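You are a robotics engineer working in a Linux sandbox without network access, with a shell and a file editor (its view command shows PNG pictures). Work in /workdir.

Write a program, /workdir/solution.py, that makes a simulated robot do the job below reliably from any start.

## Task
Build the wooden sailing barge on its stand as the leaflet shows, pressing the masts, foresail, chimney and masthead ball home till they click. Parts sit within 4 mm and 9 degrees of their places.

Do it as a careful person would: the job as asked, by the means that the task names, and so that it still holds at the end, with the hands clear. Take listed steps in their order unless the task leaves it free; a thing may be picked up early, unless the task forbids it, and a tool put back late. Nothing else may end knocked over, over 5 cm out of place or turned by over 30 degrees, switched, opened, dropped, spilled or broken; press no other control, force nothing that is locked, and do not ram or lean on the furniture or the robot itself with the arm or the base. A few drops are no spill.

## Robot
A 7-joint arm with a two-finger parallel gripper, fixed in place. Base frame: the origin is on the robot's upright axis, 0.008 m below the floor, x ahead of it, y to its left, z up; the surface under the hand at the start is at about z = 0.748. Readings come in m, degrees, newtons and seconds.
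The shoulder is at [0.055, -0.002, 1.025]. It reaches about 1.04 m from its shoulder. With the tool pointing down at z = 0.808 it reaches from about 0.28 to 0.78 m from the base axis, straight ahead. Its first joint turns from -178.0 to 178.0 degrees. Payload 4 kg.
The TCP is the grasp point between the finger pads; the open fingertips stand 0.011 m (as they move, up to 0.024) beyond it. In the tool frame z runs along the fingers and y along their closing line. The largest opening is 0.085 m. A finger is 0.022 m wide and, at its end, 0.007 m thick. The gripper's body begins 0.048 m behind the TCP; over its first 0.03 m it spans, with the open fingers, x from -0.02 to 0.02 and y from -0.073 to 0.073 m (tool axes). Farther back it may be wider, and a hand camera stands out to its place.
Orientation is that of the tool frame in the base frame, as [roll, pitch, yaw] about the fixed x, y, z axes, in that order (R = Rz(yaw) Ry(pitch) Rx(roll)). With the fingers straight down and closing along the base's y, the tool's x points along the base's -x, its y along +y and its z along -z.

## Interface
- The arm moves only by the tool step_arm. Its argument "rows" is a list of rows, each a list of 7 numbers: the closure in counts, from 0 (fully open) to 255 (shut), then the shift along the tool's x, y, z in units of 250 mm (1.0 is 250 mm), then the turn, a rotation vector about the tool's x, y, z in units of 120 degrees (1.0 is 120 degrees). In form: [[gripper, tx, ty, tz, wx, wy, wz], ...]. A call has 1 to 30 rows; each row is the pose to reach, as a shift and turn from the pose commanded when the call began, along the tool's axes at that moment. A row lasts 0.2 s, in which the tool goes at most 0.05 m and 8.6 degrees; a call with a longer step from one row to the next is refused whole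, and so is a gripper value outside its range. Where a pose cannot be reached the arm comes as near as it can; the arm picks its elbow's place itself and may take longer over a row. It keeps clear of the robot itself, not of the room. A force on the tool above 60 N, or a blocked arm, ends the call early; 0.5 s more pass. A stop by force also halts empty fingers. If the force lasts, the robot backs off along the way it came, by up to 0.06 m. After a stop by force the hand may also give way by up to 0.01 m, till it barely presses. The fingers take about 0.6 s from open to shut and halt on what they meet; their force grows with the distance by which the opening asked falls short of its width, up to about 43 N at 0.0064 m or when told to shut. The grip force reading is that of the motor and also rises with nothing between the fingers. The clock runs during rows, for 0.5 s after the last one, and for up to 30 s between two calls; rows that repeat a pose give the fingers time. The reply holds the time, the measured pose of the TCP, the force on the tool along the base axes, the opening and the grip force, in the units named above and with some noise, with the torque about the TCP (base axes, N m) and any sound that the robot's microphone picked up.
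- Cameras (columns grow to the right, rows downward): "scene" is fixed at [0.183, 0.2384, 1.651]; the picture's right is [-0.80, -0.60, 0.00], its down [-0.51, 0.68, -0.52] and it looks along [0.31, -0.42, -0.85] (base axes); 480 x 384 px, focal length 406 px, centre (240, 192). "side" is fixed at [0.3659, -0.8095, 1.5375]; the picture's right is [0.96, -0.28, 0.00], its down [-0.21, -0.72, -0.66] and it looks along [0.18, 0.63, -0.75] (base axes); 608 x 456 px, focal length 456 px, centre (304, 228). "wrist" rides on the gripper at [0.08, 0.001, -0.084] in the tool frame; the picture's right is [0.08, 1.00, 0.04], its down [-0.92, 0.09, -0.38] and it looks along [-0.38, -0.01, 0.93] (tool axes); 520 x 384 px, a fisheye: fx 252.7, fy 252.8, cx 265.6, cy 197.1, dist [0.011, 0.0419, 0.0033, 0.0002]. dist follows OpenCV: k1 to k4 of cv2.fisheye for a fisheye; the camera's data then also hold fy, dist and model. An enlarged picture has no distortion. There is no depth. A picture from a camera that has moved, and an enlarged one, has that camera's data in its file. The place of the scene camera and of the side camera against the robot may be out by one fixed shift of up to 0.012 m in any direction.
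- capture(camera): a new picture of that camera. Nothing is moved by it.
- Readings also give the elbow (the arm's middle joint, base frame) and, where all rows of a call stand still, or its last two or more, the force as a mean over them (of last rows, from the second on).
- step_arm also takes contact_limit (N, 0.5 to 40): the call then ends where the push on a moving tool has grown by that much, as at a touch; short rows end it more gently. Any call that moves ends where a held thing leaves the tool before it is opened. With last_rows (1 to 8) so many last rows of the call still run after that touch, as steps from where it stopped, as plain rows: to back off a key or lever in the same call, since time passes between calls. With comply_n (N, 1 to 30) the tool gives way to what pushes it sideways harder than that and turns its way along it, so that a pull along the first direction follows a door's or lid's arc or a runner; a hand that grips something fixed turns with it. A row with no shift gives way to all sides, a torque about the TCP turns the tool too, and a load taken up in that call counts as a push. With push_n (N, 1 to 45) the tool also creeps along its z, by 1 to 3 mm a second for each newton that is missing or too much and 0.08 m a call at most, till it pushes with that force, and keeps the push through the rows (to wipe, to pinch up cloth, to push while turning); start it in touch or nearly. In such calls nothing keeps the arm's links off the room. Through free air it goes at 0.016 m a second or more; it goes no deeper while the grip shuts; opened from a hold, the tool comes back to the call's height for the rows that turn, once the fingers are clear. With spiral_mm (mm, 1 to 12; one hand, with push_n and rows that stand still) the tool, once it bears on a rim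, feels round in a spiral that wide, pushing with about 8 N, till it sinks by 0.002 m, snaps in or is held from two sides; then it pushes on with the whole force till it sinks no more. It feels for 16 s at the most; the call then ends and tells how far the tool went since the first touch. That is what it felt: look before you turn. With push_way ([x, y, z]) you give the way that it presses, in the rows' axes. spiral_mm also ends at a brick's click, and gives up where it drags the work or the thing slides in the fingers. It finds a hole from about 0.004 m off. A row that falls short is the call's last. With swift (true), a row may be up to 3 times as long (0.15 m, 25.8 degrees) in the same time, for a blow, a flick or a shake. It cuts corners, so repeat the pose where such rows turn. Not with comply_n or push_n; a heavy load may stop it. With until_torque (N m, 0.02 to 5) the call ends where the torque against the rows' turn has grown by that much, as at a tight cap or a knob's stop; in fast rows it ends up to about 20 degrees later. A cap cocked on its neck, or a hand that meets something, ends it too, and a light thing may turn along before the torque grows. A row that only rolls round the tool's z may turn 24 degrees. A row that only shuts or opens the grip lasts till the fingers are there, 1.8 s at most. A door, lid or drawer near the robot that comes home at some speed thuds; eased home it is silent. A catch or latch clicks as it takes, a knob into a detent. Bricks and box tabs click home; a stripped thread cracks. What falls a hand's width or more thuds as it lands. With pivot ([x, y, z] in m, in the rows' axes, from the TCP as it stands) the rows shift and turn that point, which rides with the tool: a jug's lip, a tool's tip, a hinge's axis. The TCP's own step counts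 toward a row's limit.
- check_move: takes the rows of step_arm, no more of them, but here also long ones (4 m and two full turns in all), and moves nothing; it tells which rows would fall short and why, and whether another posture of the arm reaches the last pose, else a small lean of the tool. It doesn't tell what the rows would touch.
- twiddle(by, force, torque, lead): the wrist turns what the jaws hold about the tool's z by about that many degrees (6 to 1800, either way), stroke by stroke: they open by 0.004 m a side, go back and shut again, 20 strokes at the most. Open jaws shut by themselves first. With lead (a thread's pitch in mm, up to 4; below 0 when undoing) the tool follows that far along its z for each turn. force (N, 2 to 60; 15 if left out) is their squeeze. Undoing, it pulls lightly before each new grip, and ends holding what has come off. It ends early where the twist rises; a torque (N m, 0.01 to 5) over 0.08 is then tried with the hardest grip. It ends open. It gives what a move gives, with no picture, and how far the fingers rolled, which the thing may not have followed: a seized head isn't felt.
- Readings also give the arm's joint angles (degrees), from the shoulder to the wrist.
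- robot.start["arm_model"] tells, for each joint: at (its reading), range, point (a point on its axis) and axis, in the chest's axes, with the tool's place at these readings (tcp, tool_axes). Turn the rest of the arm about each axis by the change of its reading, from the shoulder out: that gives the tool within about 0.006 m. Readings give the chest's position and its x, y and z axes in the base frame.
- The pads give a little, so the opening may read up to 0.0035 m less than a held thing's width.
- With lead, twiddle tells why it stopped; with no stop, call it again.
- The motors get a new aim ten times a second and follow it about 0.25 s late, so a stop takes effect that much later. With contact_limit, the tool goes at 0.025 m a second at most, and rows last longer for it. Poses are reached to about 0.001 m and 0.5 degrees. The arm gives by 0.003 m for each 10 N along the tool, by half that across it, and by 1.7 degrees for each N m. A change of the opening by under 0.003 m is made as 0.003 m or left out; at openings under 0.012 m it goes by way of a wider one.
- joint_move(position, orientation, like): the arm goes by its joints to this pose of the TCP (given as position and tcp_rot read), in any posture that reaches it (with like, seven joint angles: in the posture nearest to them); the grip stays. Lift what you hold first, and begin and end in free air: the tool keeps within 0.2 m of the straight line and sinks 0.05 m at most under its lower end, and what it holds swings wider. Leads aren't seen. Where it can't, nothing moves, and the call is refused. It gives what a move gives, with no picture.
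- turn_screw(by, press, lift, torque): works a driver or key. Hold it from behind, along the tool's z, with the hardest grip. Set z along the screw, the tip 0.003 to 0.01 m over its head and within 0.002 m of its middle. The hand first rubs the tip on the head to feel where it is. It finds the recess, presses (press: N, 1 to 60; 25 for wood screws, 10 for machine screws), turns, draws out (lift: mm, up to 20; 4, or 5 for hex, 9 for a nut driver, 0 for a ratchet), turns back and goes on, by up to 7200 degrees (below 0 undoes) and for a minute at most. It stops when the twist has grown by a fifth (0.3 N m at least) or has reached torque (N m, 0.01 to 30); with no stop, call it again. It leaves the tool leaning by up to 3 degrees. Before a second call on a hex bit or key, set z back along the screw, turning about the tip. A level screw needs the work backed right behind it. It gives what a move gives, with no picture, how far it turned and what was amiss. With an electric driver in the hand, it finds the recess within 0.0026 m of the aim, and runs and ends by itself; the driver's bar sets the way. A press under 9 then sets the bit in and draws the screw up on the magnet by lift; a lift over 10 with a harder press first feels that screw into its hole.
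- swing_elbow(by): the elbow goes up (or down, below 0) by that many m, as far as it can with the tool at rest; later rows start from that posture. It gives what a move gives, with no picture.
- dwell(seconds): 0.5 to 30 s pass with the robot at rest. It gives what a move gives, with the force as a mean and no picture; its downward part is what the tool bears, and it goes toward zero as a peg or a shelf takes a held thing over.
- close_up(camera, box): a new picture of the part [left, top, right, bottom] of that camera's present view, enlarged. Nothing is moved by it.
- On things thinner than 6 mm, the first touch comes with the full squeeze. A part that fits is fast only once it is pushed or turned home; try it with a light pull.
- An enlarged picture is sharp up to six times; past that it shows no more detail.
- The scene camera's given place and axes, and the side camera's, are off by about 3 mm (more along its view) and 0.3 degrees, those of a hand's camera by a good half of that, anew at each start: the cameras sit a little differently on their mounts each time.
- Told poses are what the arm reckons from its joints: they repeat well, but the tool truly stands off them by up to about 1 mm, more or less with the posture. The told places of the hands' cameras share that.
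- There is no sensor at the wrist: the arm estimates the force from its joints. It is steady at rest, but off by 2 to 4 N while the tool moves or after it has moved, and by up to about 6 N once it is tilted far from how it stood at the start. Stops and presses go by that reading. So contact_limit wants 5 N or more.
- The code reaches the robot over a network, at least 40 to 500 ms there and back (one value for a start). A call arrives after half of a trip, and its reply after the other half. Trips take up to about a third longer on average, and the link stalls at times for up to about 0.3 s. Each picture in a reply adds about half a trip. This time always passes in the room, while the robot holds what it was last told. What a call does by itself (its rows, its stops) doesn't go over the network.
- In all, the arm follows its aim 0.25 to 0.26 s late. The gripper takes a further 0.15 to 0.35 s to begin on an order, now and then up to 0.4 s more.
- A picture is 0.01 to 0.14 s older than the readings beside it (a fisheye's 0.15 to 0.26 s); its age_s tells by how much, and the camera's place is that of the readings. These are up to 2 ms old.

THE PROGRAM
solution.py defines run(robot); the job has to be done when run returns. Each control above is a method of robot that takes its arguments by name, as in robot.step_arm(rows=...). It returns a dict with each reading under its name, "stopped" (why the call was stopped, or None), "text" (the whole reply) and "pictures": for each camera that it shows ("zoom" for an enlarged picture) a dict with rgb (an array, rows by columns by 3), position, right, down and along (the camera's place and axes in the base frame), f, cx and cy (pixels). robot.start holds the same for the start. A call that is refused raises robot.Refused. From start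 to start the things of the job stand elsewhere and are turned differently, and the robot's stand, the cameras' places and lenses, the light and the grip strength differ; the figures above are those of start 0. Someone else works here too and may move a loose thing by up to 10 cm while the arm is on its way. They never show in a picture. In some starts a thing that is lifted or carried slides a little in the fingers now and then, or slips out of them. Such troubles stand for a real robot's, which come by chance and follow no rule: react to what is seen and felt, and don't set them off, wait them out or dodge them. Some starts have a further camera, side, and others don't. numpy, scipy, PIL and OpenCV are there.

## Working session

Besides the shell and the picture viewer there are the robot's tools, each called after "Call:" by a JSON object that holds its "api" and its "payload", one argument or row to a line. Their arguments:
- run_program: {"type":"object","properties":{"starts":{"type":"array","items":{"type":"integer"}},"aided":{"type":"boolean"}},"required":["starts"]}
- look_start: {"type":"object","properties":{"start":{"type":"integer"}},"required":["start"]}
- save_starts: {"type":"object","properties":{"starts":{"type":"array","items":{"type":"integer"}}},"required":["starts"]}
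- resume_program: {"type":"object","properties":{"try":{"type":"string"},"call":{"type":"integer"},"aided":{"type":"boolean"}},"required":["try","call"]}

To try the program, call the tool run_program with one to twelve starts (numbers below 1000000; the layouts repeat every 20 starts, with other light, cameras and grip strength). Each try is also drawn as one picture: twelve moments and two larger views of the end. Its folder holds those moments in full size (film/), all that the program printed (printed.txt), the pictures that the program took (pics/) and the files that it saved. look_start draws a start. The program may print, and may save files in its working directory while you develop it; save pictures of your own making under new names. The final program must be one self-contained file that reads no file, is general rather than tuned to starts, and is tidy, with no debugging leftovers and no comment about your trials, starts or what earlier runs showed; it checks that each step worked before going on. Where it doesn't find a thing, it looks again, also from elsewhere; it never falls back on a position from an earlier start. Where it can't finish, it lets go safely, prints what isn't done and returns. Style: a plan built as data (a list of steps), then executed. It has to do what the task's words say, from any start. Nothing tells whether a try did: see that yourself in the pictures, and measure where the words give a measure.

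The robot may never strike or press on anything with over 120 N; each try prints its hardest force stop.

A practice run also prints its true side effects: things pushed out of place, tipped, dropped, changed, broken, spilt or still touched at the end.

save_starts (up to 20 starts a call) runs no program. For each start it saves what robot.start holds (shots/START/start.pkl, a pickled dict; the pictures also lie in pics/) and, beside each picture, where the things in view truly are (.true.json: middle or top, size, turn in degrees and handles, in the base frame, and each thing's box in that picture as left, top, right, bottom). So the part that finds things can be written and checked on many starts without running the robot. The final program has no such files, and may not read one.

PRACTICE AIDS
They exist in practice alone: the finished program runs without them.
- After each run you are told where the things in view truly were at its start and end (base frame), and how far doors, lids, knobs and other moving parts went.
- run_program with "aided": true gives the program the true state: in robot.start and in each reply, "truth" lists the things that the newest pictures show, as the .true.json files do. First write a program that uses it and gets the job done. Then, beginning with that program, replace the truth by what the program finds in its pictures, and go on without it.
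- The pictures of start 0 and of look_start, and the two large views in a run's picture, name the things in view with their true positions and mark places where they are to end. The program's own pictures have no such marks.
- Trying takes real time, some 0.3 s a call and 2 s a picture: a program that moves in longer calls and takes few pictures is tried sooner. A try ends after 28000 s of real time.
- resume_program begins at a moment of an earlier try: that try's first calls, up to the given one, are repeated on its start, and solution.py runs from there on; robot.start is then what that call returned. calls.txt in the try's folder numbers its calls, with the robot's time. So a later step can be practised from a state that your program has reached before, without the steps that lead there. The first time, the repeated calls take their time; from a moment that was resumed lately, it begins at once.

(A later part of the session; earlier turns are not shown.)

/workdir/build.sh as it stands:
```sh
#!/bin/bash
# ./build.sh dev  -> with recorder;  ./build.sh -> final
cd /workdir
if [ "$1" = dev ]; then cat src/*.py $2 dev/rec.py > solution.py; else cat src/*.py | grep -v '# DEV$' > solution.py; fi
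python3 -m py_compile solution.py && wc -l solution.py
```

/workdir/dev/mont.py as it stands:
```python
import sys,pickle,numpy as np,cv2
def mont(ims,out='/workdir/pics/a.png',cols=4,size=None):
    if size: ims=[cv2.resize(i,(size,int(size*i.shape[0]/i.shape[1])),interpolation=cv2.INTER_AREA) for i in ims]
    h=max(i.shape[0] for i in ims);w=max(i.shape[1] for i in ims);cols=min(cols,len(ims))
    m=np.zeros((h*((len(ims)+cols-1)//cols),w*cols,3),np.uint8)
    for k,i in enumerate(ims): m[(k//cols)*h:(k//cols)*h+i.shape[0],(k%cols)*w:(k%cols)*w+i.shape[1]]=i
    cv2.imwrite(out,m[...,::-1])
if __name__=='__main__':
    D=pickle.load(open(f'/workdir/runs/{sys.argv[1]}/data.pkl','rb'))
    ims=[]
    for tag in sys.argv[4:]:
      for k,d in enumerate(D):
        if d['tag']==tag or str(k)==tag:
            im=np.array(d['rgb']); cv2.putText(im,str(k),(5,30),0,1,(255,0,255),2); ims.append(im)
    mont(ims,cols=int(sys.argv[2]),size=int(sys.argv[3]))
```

```bash
cd /workdir && cat dev/rec.py dev/lib.py dev/t_plan.py dev/sub.py; ls runs shots | head -80
```

```text
# ---------------------------------------------------------------- DEV: recorder
import pickle as _pk, time as _time, traceback as _tb
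_LOG = []
def LOG(*a):
    if not _LOG: _LOG.append(open('log.txt', 'w'))
    with np.printoptions(precision=2, suppress=True, linewidth=200):
        print(*[('%.2f' % x if isinstance(x, (float, np.floating)) else x) for x in a], file=_LOG[0], flush=True)
_TN = {'port leeboard': 'leeboard', 'starboard leeboard': 'leeboard', 'barrel': 'toy barrel', 'chimney': 'stove chimney'}
_DEV = {}
def TRUTH(p):
    t = _DEV.get('truth') or []
    t = t['things'] if isinstance(t, dict) else t
    c = [np.array(x['centre']) * 1000 for x in t if x['name'] == _TN.get(p.name, p.name)]
    return min((p.middle() - x for x in c), key=np.linalg.norm) if c else None
def SHOW(tag, views, p):
    b = _DEV['b'].bench
    _pk.dump((tag, _DEV['rec'].n, [v.n for v in views], p.name, p.pose, p.score, [(q.name, q.pose, q.step and tuple(q.step)) for q in b.parts]), _DEV['show']); _DEV['show'].flush()
def DEVINIT(b):
    _DEV.update(b=b, show=open('show.pkl', 'wb'))
    _pk.dump((b.bench.hull.pose, b.bench.scale, b.hand.mount), open('cal.pkl', 'wb'))
    LOG('hull', b.bench.hull.pose[:3, 3], 'scale %.4f' % b.bench.scale, 'mount', b.hand.mount[:3, 3])
_zoom = Hand.zoom
def _z(self, *a):
    v = _zoom(self, *a); v.n = _DEV['rec'].n; return v
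Hand.zoom = _z
class Rec:
    def __init__(s, robot):
        s._r = robot; s.start = robot.start; s.Refused = robot.Refused; s.n = 0; _DEV['rec'] = s
        s.f = open('rec.pkl', 'wb'); s.dump('start', {}, robot.start)
    def dump(s, name, kw, r):
        r = dict(r)
        if 'pictures' in r:
            r['pictures'] = {k: dict(v, rgb=cv2.imencode('.png', np.asarray(v['rgb']), [cv2.IMWRITE_PNG_COMPRESSION, 1])[1]) for k, v in r['pictures'].items()}
        _pk.dump((name, kw, r), s.f); s.f.flush()
    def __getattr__(s, name):
        def call(**kw):
            try: r = getattr(s._r, name)(**kw)
            except s.Refused as e:
                LOG('REFUSED', name, e); raise
            s.n += 1; s.dump(name, kw, r)
            if r.get('truth'): _DEV['truth'] = r['truth']
            extra = [l for l in r['text'].split('\n') if l.split(':')[0] not in ('t', 'position', 'tcp_rot', 'force', 'torque', 'opening', 'gripper_force', 'joint angles', 'elbow', 'chest position', 'chest axes', "joints allow a turn about the tool's z of")]
            if 'position' in r: LOG('  #%d' % s.n, name, len(kw.get('rows', ())), {k: v for k, v in kw.items() if k not in ('rows', 'like', 'position', 'orientation', 'push_way')} or '', 't', r['t'], np.array(r['position']) * 1000, 'F', r['force'], 'op %.1f' % (r['opening'] * 1000), 'j', [round(j) for j in r['joint angles']], *extra)
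            else: LOG('  #%d' % s.n, name)
            return r
        return call
_run = run
def run(robot):
    t = _time.time(); c = _time.process_time(); rec = Rec(robot)
    try: _run(rec)
    except Exception: print(_tb.format_exc()[-900:]); LOG(_tb.format_exc())
    print('calls', rec.n, 'real %.0f cpu %.0f' % (_time.time() - t, _time.process_time() - c))
import glob,pickle,json,sys,os,time
os.environ['OPENBLAS_NUM_THREADS']='1'
for _f in sorted(glob.glob('/workdir/src/*.py')): exec(compile(open(_f).read(),_f,'exec'))
sys.path.insert(0,'/workdir/dev')
from mont import mont
np.set_printoptions(precision=2,suppress=True,linewidth=200)
def draw(shape,T,v,im=None,col=(255,0,255),most=900,r=10):
    im=v.rgb.copy() if im is None else im
    i=shape.visible_dots(apply(inverse(T),v.eye),most)
    for u in v.project(apply(T,shape.dots[i])): cv2.circle(im,tuple(int(x) for x in np.rint(np.clip(u,-1e4,1e4)*16)),r,col,-1,cv2.LINE_AA,4)
    return im
def loadrec(folder):
    out=[]; f=open(folder+'/rec.pkl','rb')
    while True:
        try: out.append(pickle.load(f))
        except Exception: return out
def pic(p): return dict(p,rgb=cv2.imdecode(p['rgb'],1)) if p['rgb'].ndim<3 else p
def toolof(r): return pose(np.array(r['position'])*1000,Rotation.from_euler('xyz',r['tcp_rot'],degrees=True).as_matrix())
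def recviews(rec,mount=np.eye(4),which=None):
    V={}
    for n,(name,kw,r) in enumerate(rec):
        if 'position' in r: tool=toolof(r); op=r['opening']*1000
        if name=='close_up' and (which is None or n in which):
            v=V[n]=View(pic(r['pictures']['zoom']),tool,mount); v.truth=r.get('truth'); v.n=n
            v.paint(v.covered,apply(tool,box_corners(finger_boxes(op))),1+v.f/200)
    return V
TN={'port leeboard':'leeboard','starboard leeboard':'leeboard','barrel':'toy barrel','chimney':'stove chimney'}
def things(t): return t['things'] if isinstance(t,dict) else (t or [])
def versus(p,truth):
    c=[np.array(t['centre'])*1000 for t in truth if t['name']==TN.get(p.name,p.name)]
    return min((p.middle()-x for x in c),key=np.linalg.norm) if c else None
def crop(v,shape,T,size=240,half=None,text=''):
    c=apply(T,shape.middle); half=(half or shape.radius*1.3+5)*v.zoom_at(c); u=v.project(c); k=size/2/half
    M=np.array([[k,0,size/2-k*u[0]],[0,k,size/2-k*u[1]]]); im=cv2.warpAffine(v.rgb,M,(size,size),flags=cv2.INTER_CUBIC)
    i=shape.visible_dots(apply(inverse(T),v.eye),250)
    for q in v.project(apply(T,shape.dots[i])): cv2.circle(im,tuple(int(x) for x in np.rint((M[:,:2]@q+M[:,2])*16)),10,(255,0,255),-1,cv2.LINE_AA,4)
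    cv2.putText(im,text,(2,14),0,.45,(0,0,0),3); cv2.putText(im,text,(2,14),0,.45,(255,255,255),1)
    return im
def LOG(*a): print(*[('%.2f'%x if isinstance(x,(float,np.floating)) else x) for x in a])
def SHOW(*a): pass
def TRUTH(p): return None
def fakehand(rec,b,m):
    st=dict(rec[0][2]); st['pictures']={k:pic(v) for k,v in st['pictures'].items()}
    h=Hand(type('R',(),dict(start=st))); h.bench=b; h.mount=m; return h
exec(open('/workdir/dev/lib.py').read())
for d in sys.argv[1:]:
    T,k,m=pickle.load(open(d+'/cal.pkl','rb')); b=Bench(T,k); b.expect_masts(); rec=loadrec(d)
    V=list(recviews(rec,m).values())[7:22]
    truth=[t for v in V for t in things(v.truth)]
    names=[s.part for s in PLAN if s.part not in HOLDERS]
    t=time.time(); R=[]; nb=0
    for v in V:
        bl=find_blobs(b,v,b.things()); nb+=len(bl)
        if bl: ch=EdgeChart(v,2*v.zoom_at(bl[0].middle))
        for x in bl: R+=explain(b,ch,x,sorted(set(names)),b.things(),[v]+[u for u in V if u is not v])
    F=choose_readings(R,names); print(d,nb,'time %.0f'%(time.time()-t),len(F)); b.parts+=F
    B=Builder.__new__(Builder); B.bench=b; h=B.hand=fakehand(rec,b,m)
    for step in PLAN:
        if not b.loose(step.part): print('MISSING',step.part); continue
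        p=b.loose(step.part)[0]; seat=B.seat_of(step); print(p.name[:10],'%.2f'%p.score,versus(p,truth),end=' ')
        for _ in range(4):
            t=time.time()
            try: mv,final=plan_move(h,p,seat)
            except Trouble as e: print(e); break
            print('  cost %.1f'%mv.cost,'up',p.pose[2,:3].round(1),'ax',mv.grasp[:3,1].round(1),'tip',apply(mv.grasp,(0,0,fingertip(mv.width))).round(),h.polar(mv.start@mv.grasp)[[1,3,4,5]].round(),h.polar(mv.goal@mv.grasp)[[1,3,4,5]].round(),'%.1fs'%(time.time()-t))
            p.pose=mv.goal
            if final: break
        p.pose=seat; p.step=step
def sub(f,a,b,n=1):
    f='/workdir/'+f; s=open(f).read(); assert a in s,(f,a); assert n is None or s.count(a)==n,(f,a,s.count(a)); open(f,'w').write(s.replace(a,b))
def between(f,a,b,new):
    f='/workdir/'+f; s=open(f).read(); i=s.index(a); j=s.index(b,i+1) if b else len(s); open(f,'w').write(s[:i]+new+s[j:])
runs:
002_start1
003_start0
004_start0
006_start0
007_start0
007_start1
008_start0
008_start1
008_start2
008_start8
009_start0
010_start0
010_start1
010_start2
010_start3

shots:
0
1
10
11
12
13
14
15
16
17
18
19
2
20
21
22
23
24
25
26
27
28
29
3
30
31
32
33
34
35
36
37
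38
39
4
5
6
7
8
9
```

View /workdir/start0/pics/000_side.png

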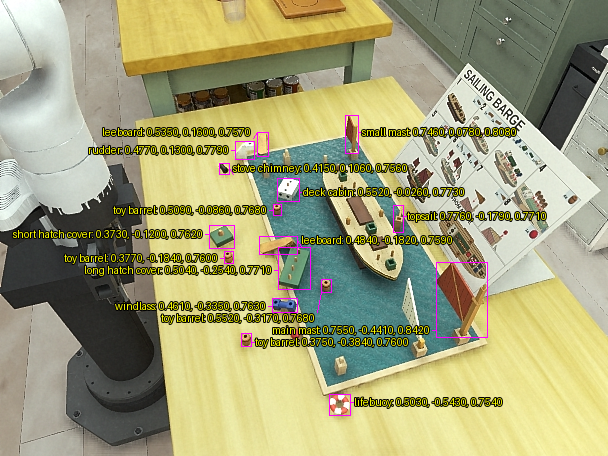

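```bash
cd /workdir && ./build.sh dev && cat dev/mont.py && ls pics | head -50
```

```text
1631 solution.py
import sys,pickle,numpy as np,cv2
def mont(ims,out='/workdir/pics/a.png',cols=4,size=None):
    if size: ims=[cv2.resize(i,(size,int(size*i.shape[0]/i.shape[1])),interpolation=cv2.INTER_AREA) for i in ims]
    h=max(i.shape[0] for i in ims);w=max(i.shape[1] for i in ims);cols=min(cols,len(ims))
    m=np.zeros((h*((len(ims)+cols-1)//cols),w*cols,3),np.uint8)
    for k,i in enumerate(ims): m[(k//cols)*h:(k//cols)*h+i.shape[0],(k%cols)*w:(k%cols)*w+i.shape[1]]=i
    cv2.imwrite(out,m[...,::-1])
if __name__=='__main__':
    D=pickle.load(open(f'/workdir/runs/{sys.argv[1]}/data.pkl','rb'))
    ims=[]
    for tag in sys.argv[4:]:
      for k,d in enumerate(D):
        if d['tag']==tag or str(k)==tag:
            im=np.array(d['rgb']); cv2.putText(im,str(k),(5,30),0,1,(255,0,255),2); ims.append(im)
    mont(ims,cols=int(sys.argv[2]),size=int(sys.argv[3]))
a.png
b.png
m_scene0.png
m_scene1.png
m_side0.png
m_side1.png
```

Call:
{"api": "run_program", "payload": {
  "starts": [0,1,2,3],
  "aided": true
}}

```text
start 0: the program ran to its end; ended at 1182 s after 565 calls; force stops 0; side effects: barge truck was dropped, not set down; picture: runs/011_start0/film.png
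truly, at the start (base frame, m): rudder middle [0.477, 0.13, 0.779], turned -7.0 degrees; leeboard middle [0.535, 0.16, 0.757], turned 54.0 degrees; leeboard middle [0.484, -0.182, 0.759], turned 7.0 degrees; deck cabin middle [0.552, -0.026, 0.773], turned 142.0 degrees; long hatch cover middle [0.504, -0.254, 0.771], turned -122.0 degrees; toy barrel middle [0.552, -0.317, 0.768], turned -142.0 degrees; toy barrel middle [0.509, -0.086, 0.768], turned 4.0 degrees; toy barrel middle [0.375, -0.384, 0.76], turned 22.0 degrees; toy barrel middle [0.377, -0.184, 0.76], turned 145.0 degrees; short hatch cover middle [0.373, -0.12, 0.762], turned -72.0 degrees; lifebuoy middle [0.503, -0.543, 0.754], turned -98.0 degrees; windlass middle [0.461, -0.335, 0.763], turned -119.0 degrees; topsail middle [0.776, -0.179, 0.771], turned -123.0 degrees; stove chimney middle [0.415, 0.106, 0.756], turned 18.0 degrees; small mast middle [0.746, 0.078, 0.808], turned -89.0 degrees; main mast middle [0.755, -0.441, 0.842], turned -89.0 degrees
truly, at the end (base frame, m): rudder middle [0.676, -0.016, 0.8], turned -93.0 degrees; leeboard middle [0.627, -0.168, 0.8], turned -93.0 degrees; leeboard middle [0.71, -0.171, 0.8], turned -93.0 degrees; deck cabin middle [0.672, -0.099, 0.822], turned -93.0 degrees; long hatch cover middle [0.668, -0.17, 0.821], turned -93.0 degrees; toy barrel middle [0.669, -0.137, 0.833], turned 3.0 degrees; toy barrel middle [0.667, -0.181, 0.833], turned 39.0 degrees; toy barrel middle [0.666, -0.204, 0.833], turned -11.0 degrees; toy barrel middle [0.668, -0.159, 0.833], turned 50.0 degrees; short hatch cover middle [0.664, -0.268, 0.82], turned 87.0 degrees; lifebuoy middle [0.664, -0.268, 0.827], turned 71.0 degrees; windlass middle [0.663, -0.304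, 0.816], turned -93.0 degrees; topsail middle [0.776, -0.179, 0.771], turned -123.0 degrees; stove chimney middle [0.672, -0.099, 0.84], turned -12.0 degrees; small mast middle [0.675, -0.038, 0.858], turned -93.0 degrees; main mast middle [0.668, -0.183, 0.893], turned -93.0 degrees
TROUBLE foresail there is no room to grasp it
TROUBLE foresail there is no room to grasp it
TROUBLE foresail there is no room to grasp it
TROUBLE foresail there is no room to grasp it
TROUBLE foresail there is no room to grasp it
TROUBLE foresail there is no room to grasp it
TROUBLE foresail there is no room to grasp it
TROUBLE foresail there is no room to grasp it
Not done: foresail (it failed every time).
TROUBLE topsail the camera cannot get there
TROUBLE topsail the camera cannot get there
TROUBLE topsail the camera cannot get there
TROUBLE topsail the camera cannot get there
TROUBLE topsail the camera cannot get there
TROUBLE topsail the camera cannot get there
TROUBLE topsail the camera cannot get there
TROUBLE topsail the camera cannot get there
Not done: topsail (it failed every time).
TROUBLE masthead ball it did not stay on its seat
TROUBLE masthead ball it did not stay on its seat
TROUBLE masthead ball it did not stay on its seat
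TROUBLE masthead ball it did not stay on its seat
TROUBLE masthead ball it did not stay on its seat
TROUBLE masthead ball it did not stay on its seat
TROUBLE masthead ball it is no longer where it was
TROUBLE masthead ball the camera cannot get there
Not done: masthead ball (it failed every time).
calls 565 real 1579 cpu 184

start 1: the program ran to its end; ended at 1154 s after 611 calls; force stops 0; side effects: barge truck is still touched; barge buoy does not stay where it was left; picture: runs/011_start1/film.png
truly, at the start (base frame, m): rudder middle [0.602, 0.03, 0.774], turned 71.0 degrees; leeboard middle [0.521, 0.066, 0.757], turned -140.0 degrees; leeboard middle [0.59, -0.308, 0.76], turned 159.0 degrees; deck cabin middle [0.576, 0.19, 0.767], turned 114.0 degrees; long hatch cover middle [0.61, -0.076, 0.766], turned -134.0 degrees; toy barrel middle [0.51, -0.173, 0.754], turned 60.0 degrees; toy barrel middle [0.609, -0.243, 0.763], turned 174.0 degrees; toy barrel middle [0.409, -0.21, 0.754], turned -115.0 degrees; toy barrel middle [0.459, -0.108, 0.754], turned 104.0 degrees; short hatch cover middle [0.535, -0.245, 0.765], turned 39.0 degrees; lifebuoy middle [0.603, -0.382, 0.757], turned -87.0 degrees; windlass middle [0.509, -0.345, 0.758], turned 93.0 degrees; topsail middle [0.725, 0.126, 0.766], turned -161.0 degrees; stove chimney middle [0.524, 0.211, 0.75], turned -91.0 degrees; small mast middle [0.824, 0.167, 0.803], turned -92.0 degrees; main mast middle [0.801, -0.363, 0.838], turned -92.0 degrees
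truly, at the end (base frame, m): rudder middle [0.918, -0.203, 0.785], turned 165.0 degrees; leeboard middle [0.779, -0.123, 0.807], turned 165.0 degrees; leeboard middle [0.757, -0.205, 0.808], turned 165.0 degrees; deck cabin middle [0.841, -0.182, 0.82], turned 165.0 degrees; long hatch cover middle [0.77, -0.164, 0.829], turned 165.0 degrees; toy barrel middle [0.783, -0.168, 0.84], turned 42.0 degrees; toy barrel middle [0.739, -0.156, 0.846], turned 126.0 degrees; toy barrel middle [0.805, -0.173, 0.837], turned -148.0 degrees; toy barrel middle [0.761, -0.162, 0.843], turned 61.0 degrees; short hatch cover middle [0.674, -0.139, 0.843], turned 165.0 degrees; lifebuoy middle [0.675, -0.14, 0.849], turned -105.0 degrees; windlass middle [0.638, -0.129, 0.843], turned -15.0 degrees; topsail middle [0.441, 0.194, 0.757], turned 120.0 degrees; stove chimney middle [0.843, -0.183, 0.838], turned -91.0 degrees; small mast middle [0.824, 0.167, 0.803], turned -92.0 degrees; main mast middle [0.768, -0.164, 0.904], turned 165.0 degrees
TROUBLE foresail there is no room to grasp it
TROUBLE foresail there is no room to grasp it
TROUBLE foresail there is no room to grasp it
TROUBLE foresail there is no room to grasp it
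TROUBLE foresail there is no room to grasp it
TROUBLE foresail there is no room to grasp it
TROUBLE foresail there is no room to grasp it
TROUBLE foresail there is no room to grasp it
Not done: foresail (it failed every time).
TROUBLE small mast there is no room to grasp it
TROUBLE small mast there is no room to grasp it
TROUBLE small mast there is no room to grasp it
TROUBLE small mast there is no room to grasp it
TROUBLE small mast there is no room to grasp it
TROUBLE small mast there is no room to grasp it
TROUBLE small mast there is no room to grasp it
TROUBLE small mast there is no room to grasp it
Not done: small mast (it failed every time).
TROUBLE topsail there is no clear way for the arm
TROUBLE topsail there is no clear way for the arm
TROUBLE topsail there is no clear way for the arm
TROUBLE topsail there is no clear way for the arm
TROUBLE topsail there is no clear way for the arm
TROUBLE topsail there is no clear way for the arm
TROUBLE topsail there is no clear way for the arm
TROUBLE topsail there is no clear way for the arm
Not done: topsail (it failed every time).
TROUBLE masthead ball there is no clear way for the arm
TROUBLE masthead ball it did not stay on its seat
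TROUBLE masthead ball it did not stay on its seat
TROUBLE masthead ball it does not go onto its seat
Traceback (most recent call last):
  File "solution.py", line 1557, in carry_out
    if self.attempt(step):
       ~~~~~~~~~~~~^^^^^^
  File "solution.py", line 1535, in attempt
    raise Trouble("it does not go onto its seat")
<run_path>.Trouble: it does not go onto its seat

During handling of the above exception, another exception occurred:

Traceback (most recent call last):
  File "solution.py", line 1629, in run
    try: _run(rec)
         ~~~~^^^^^
  File "solution.py", line 1575, in run
    builder.carry_out(step)
    ~~~~~~~~~~~~~~~~~^^^^^^
  File "solution.py", line 1563, in carry_out
    self.free_hand()
    ~~~~~~~~~~~~~~^^
  File "solution.py", line 1552, in free_hand
    self.put_down(move.goal, move.release)
                  ^^^^^^^^^
AttributeError: 'NoneType' object has no attribute 'goal'

calls 611 real 1676 cpu 222

start 2: the program ran to its end; ended at 762 s after 385 calls; force stops 0; side effects: barge main is still touched; picture: runs/011_start2/film.png
truly, at the start (base frame, m): rudder middle [0.4, 0.256, 0.76], turned -86.0 degrees; leeboard middle [0.44, 0.221, 0.755], turned 97.0 degrees; leeboard middle [0.438, -0.289, 0.747], turned 106.0 degrees; deck cabin middle [0.483, 0.37, 0.754], turned 156.0 degrees; long hatch cover middle [0.445, 0.057, 0.761], turned 81.0 degrees; toy barrel middle [0.354, -0.06, 0.75], turned -6.0 degrees; toy barrel middle [0.422, -0.177, 0.747], turned -102.0 degrees; toy barrel middle [0.375, -0.181, 0.75], turned 167.0 degrees; toy barrel middle [0.374, 0.015, 0.75], turned 127.0 degrees; short hatch cover middle [0.427, -0.104, 0.757], turned -137.0 degrees; lifebuoy middle [0.365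, 0.106, 0.743], turned 98.0 degrees; windlass middle [0.479, -0.355, 0.748], turned -60.0 degrees; topsail middle [0.737, 0.05, 0.76], turned -107.0 degrees; stove chimney middle [0.381, 0.191, 0.746], turned 40.0 degrees; small mast middle [0.702, 0.27, 0.797], turned -88.0 degrees; main mast middle [0.718, -0.241, 0.83], turned -88.0 degrees
truly, at the end (base frame, m): rudder middle [0.629, 0.171, 0.789], turned -88.0 degrees; leeboard middle [0.593, 0.018, 0.789], turned -88.0 degrees; leeboard middle [0.675, 0.021, 0.789], turned -88.0 degrees; deck cabin middle [0.632, 0.09, 0.811], turned 92.0 degrees; long hatch cover middle [0.634, 0.018, 0.81], turned 92.0 degrees; toy barrel middle [0.634, 0.03, 0.822], turned 78.0 degrees; toy barrel middle [0.635, -0.015, 0.822], turned 88.0 degrees; toy barrel middle [0.635, 0.007, 0.822], turned 124.0 degrees; toy barrel middle [0.633, 0.052, 0.822], turned 32.0 degrees; short hatch cover middle [0.638, -0.078, 0.809], turned -88.0 degrees; lifebuoy middle [0.639, -0.078, 0.816], turned -165.0 degrees; windlass middle [0.639, -0.113, 0.805], turned 91.0 degrees; topsail middle [0.737, 0.05, 0.76], turned -107.0 degrees; stove chimney middle [0.632, 0.09, 0.829], turned 23.0 degrees; small mast middle [0.702, 0.27, 0.797], turned -88.0 degrees; main mast middle [0.717, -0.241, 0.86], turned -88.0 degrees
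TROUBLE barrel there is no clear way for the arm
TROUBLE foresail there is no clear way for the arm
TROUBLE foresail there is no clear way for the arm
TROUBLE foresail there is no clear way for the arm
TROUBLE foresail there is no clear way for the arm
TROUBLE foresail there is no clear way for the arm
TROUBLE foresail there is no clear way for the arm
TROUBLE main mast there is no room to grasp it
n_move(hand, part, seat, Grasps(inverse(hand.hold)[None], np.array([self.width]), np.zeros(1)))
                  ~~~~~~~~~^^^^^^^^^^^^^^^^^^^^^^^^^^^^^^^^^^^^^^^^^^^^^^^^^^^^^^^^^^^^^^^^^^^^^^^^^^^^^^^^^^^^^^^^^
  File "solution.py", line 1149, in plan_move
    raise Trouble("there is no room to grasp it")
<run_path>.Trouble: there is no room to grasp it

During handling of the above exception, another exception occurred:

Traceback (most recent call last):
  File "solution.py", line 1629, in run
    try: _run(rec)
         ~~~~^^^^^
  File "solution.py", line 1575, in run
    builder.carry_out(step)
    ~~~~~~~~~~~~~~~~~^^^^^^
  File "solution.py", line 1563, in carry_out
    self.free_hand()
    ~~~~~~~~~~~~~~^^
  File "solution.py", line 1552, in free_hand
    self.put_down(move.goal, move.release)
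                  ^^^^^^^^^
AttributeError: 'NoneType' object has no attribute 'goal'

calls 385 real 960 cpu 210

start 3: the program ran to its end; ended at 376 s after 185 calls; force stops 0; side effects: barge lee0 is still touched; picture: runs/011_start3/film.png
truly, at the start (base frame, m): rudder middle [0.483, 0.179, 0.766], turned 77.0 degrees; leeboard middle [0.514, 0.315, 0.749], turned 55.0 degrees; leeboard middle [0.517, -0.371, 0.753], turned -35.0 degrees; deck cabin middle [0.562, 0.122, 0.768], turned -51.0 degrees; long hatch cover middle [0.477, 0.061, 0.763], turned 155.0 degrees; toy barrel middle [0.459, -0.02, 0.755], turned -35.0 degrees; toy barrel middle [0.604, -0.195, 0.764], turned 12.0 degrees; toy barrel middle [0.501, -0.025, 0.755], turned -66.0 degrees; toy barrel middle [0.656, -0.122, 0.764], turned -159.0 degrees; short hatch cover middle [0.64, -0.231, 0.766], turned 112.0 degrees; lifebuoy middle [0.435, -0.078, 0.749], turned 104.0 degrees; windlass middle [0.583, 0.013, 0.762], turned 2.0 degrees; topsail middle [0.645, 0.211, 0.766], turned -81.0 degrees; stove chimney middle [0.538, 0.224, 0.76], turned -19.0 degrees; small mast middle [0.794, 0.258, 0.803], turned -89.0 degrees; main mast middle [0.801, -0.258, 0.837], turned -89.0 degrees
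truly, at the end (base frame, m): rudder middle [0.483, 0.179, 0.766], turned 77.0 degrees; leeboard middle [0.405, 0.259, 0.783], turned 60.0 degrees; leeboard middle [0.763, 0.005, 0.795], turned -88.0 degrees; deck cabin middle [0.562, 0.122, 0.768], turned -51.0 degrees; long hatch cover middle [0.477, 0.061, 0.763], turned 154.0 degrees; toy barrel middle [0.459, -0.02, 0.755], turned -35.0 degrees; toy barrel middle [0.604, -0.195, 0.764], turned 12.0 degrees; toy barrel middle [0.501, -0.025, 0.755], turned -66.0 degrees; toy barrel middle [0.656, -0.122, 0.764], turned -159.0 degrees; short hatch cover middle [0.64, -0.231, 0.766], turned 112.0 degrees; lifebuoy middle [0.435, -0.078, 0.749], turned 104.0 degrees; windlass middle [0.583, 0.013, 0.762], turned 2.0 degrees; topsail middle [0.645, 0.211, 0.766], turned -81.0 degrees; stove chimney middle [0.538, 0.224, 0.76], turned -19.0 degrees; small mast middle [0.794, 0.258, 0.803], turned -89.0 degrees; main mast middle [0.801, -0.258, 0.837], turned -89.0 degrees
TROUBLE port leeboard there is no clear way for the arm
TROUBLE port leeboard it did not stay on its seat
TROUBLE port leeboard it did not stay on its seat
TROUBLE starboard leeboard there is no room to grasp it
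n_move(hand, part, seat, Grasps(inverse(hand.hold)[None], np.array([self.width]), np.zeros(1)))
                  ~~~~~~~~~^^^^^^^^^^^^^^^^^^^^^^^^^^^^^^^^^^^^^^^^^^^^^^^^^^^^^^^^^^^^^^^^^^^^^^^^^^^^^^^^^^^^^^^^^
  File "solution.py", line 1149, in plan_move
    raise Trouble("there is no room to grasp it")
<run_path>.Trouble: there is no room to grasp it

During handling of the above exception, another exception occurred:

Traceback (most recent call last):
  File "solution.py", line 1629, in run
    try: _run(rec)
         ~~~~^^^^^
  File "solution.py", line 1575, in run
    builder.carry_out(step)
    ~~~~~~~~~~~~~~~~~^^^^^^
  File "solution.py", line 1563, in carry_out
    self.free_hand()
    ~~~~~~~~~~~~~~^^
  File "solution.py", line 1552, in free_hand
    self.put_down(move.goal, move.release)
                  ^^^^^^^^^
AttributeError: 'NoneType' object has no attribute 'goal'

calls 185 real 517 cpu 139
```

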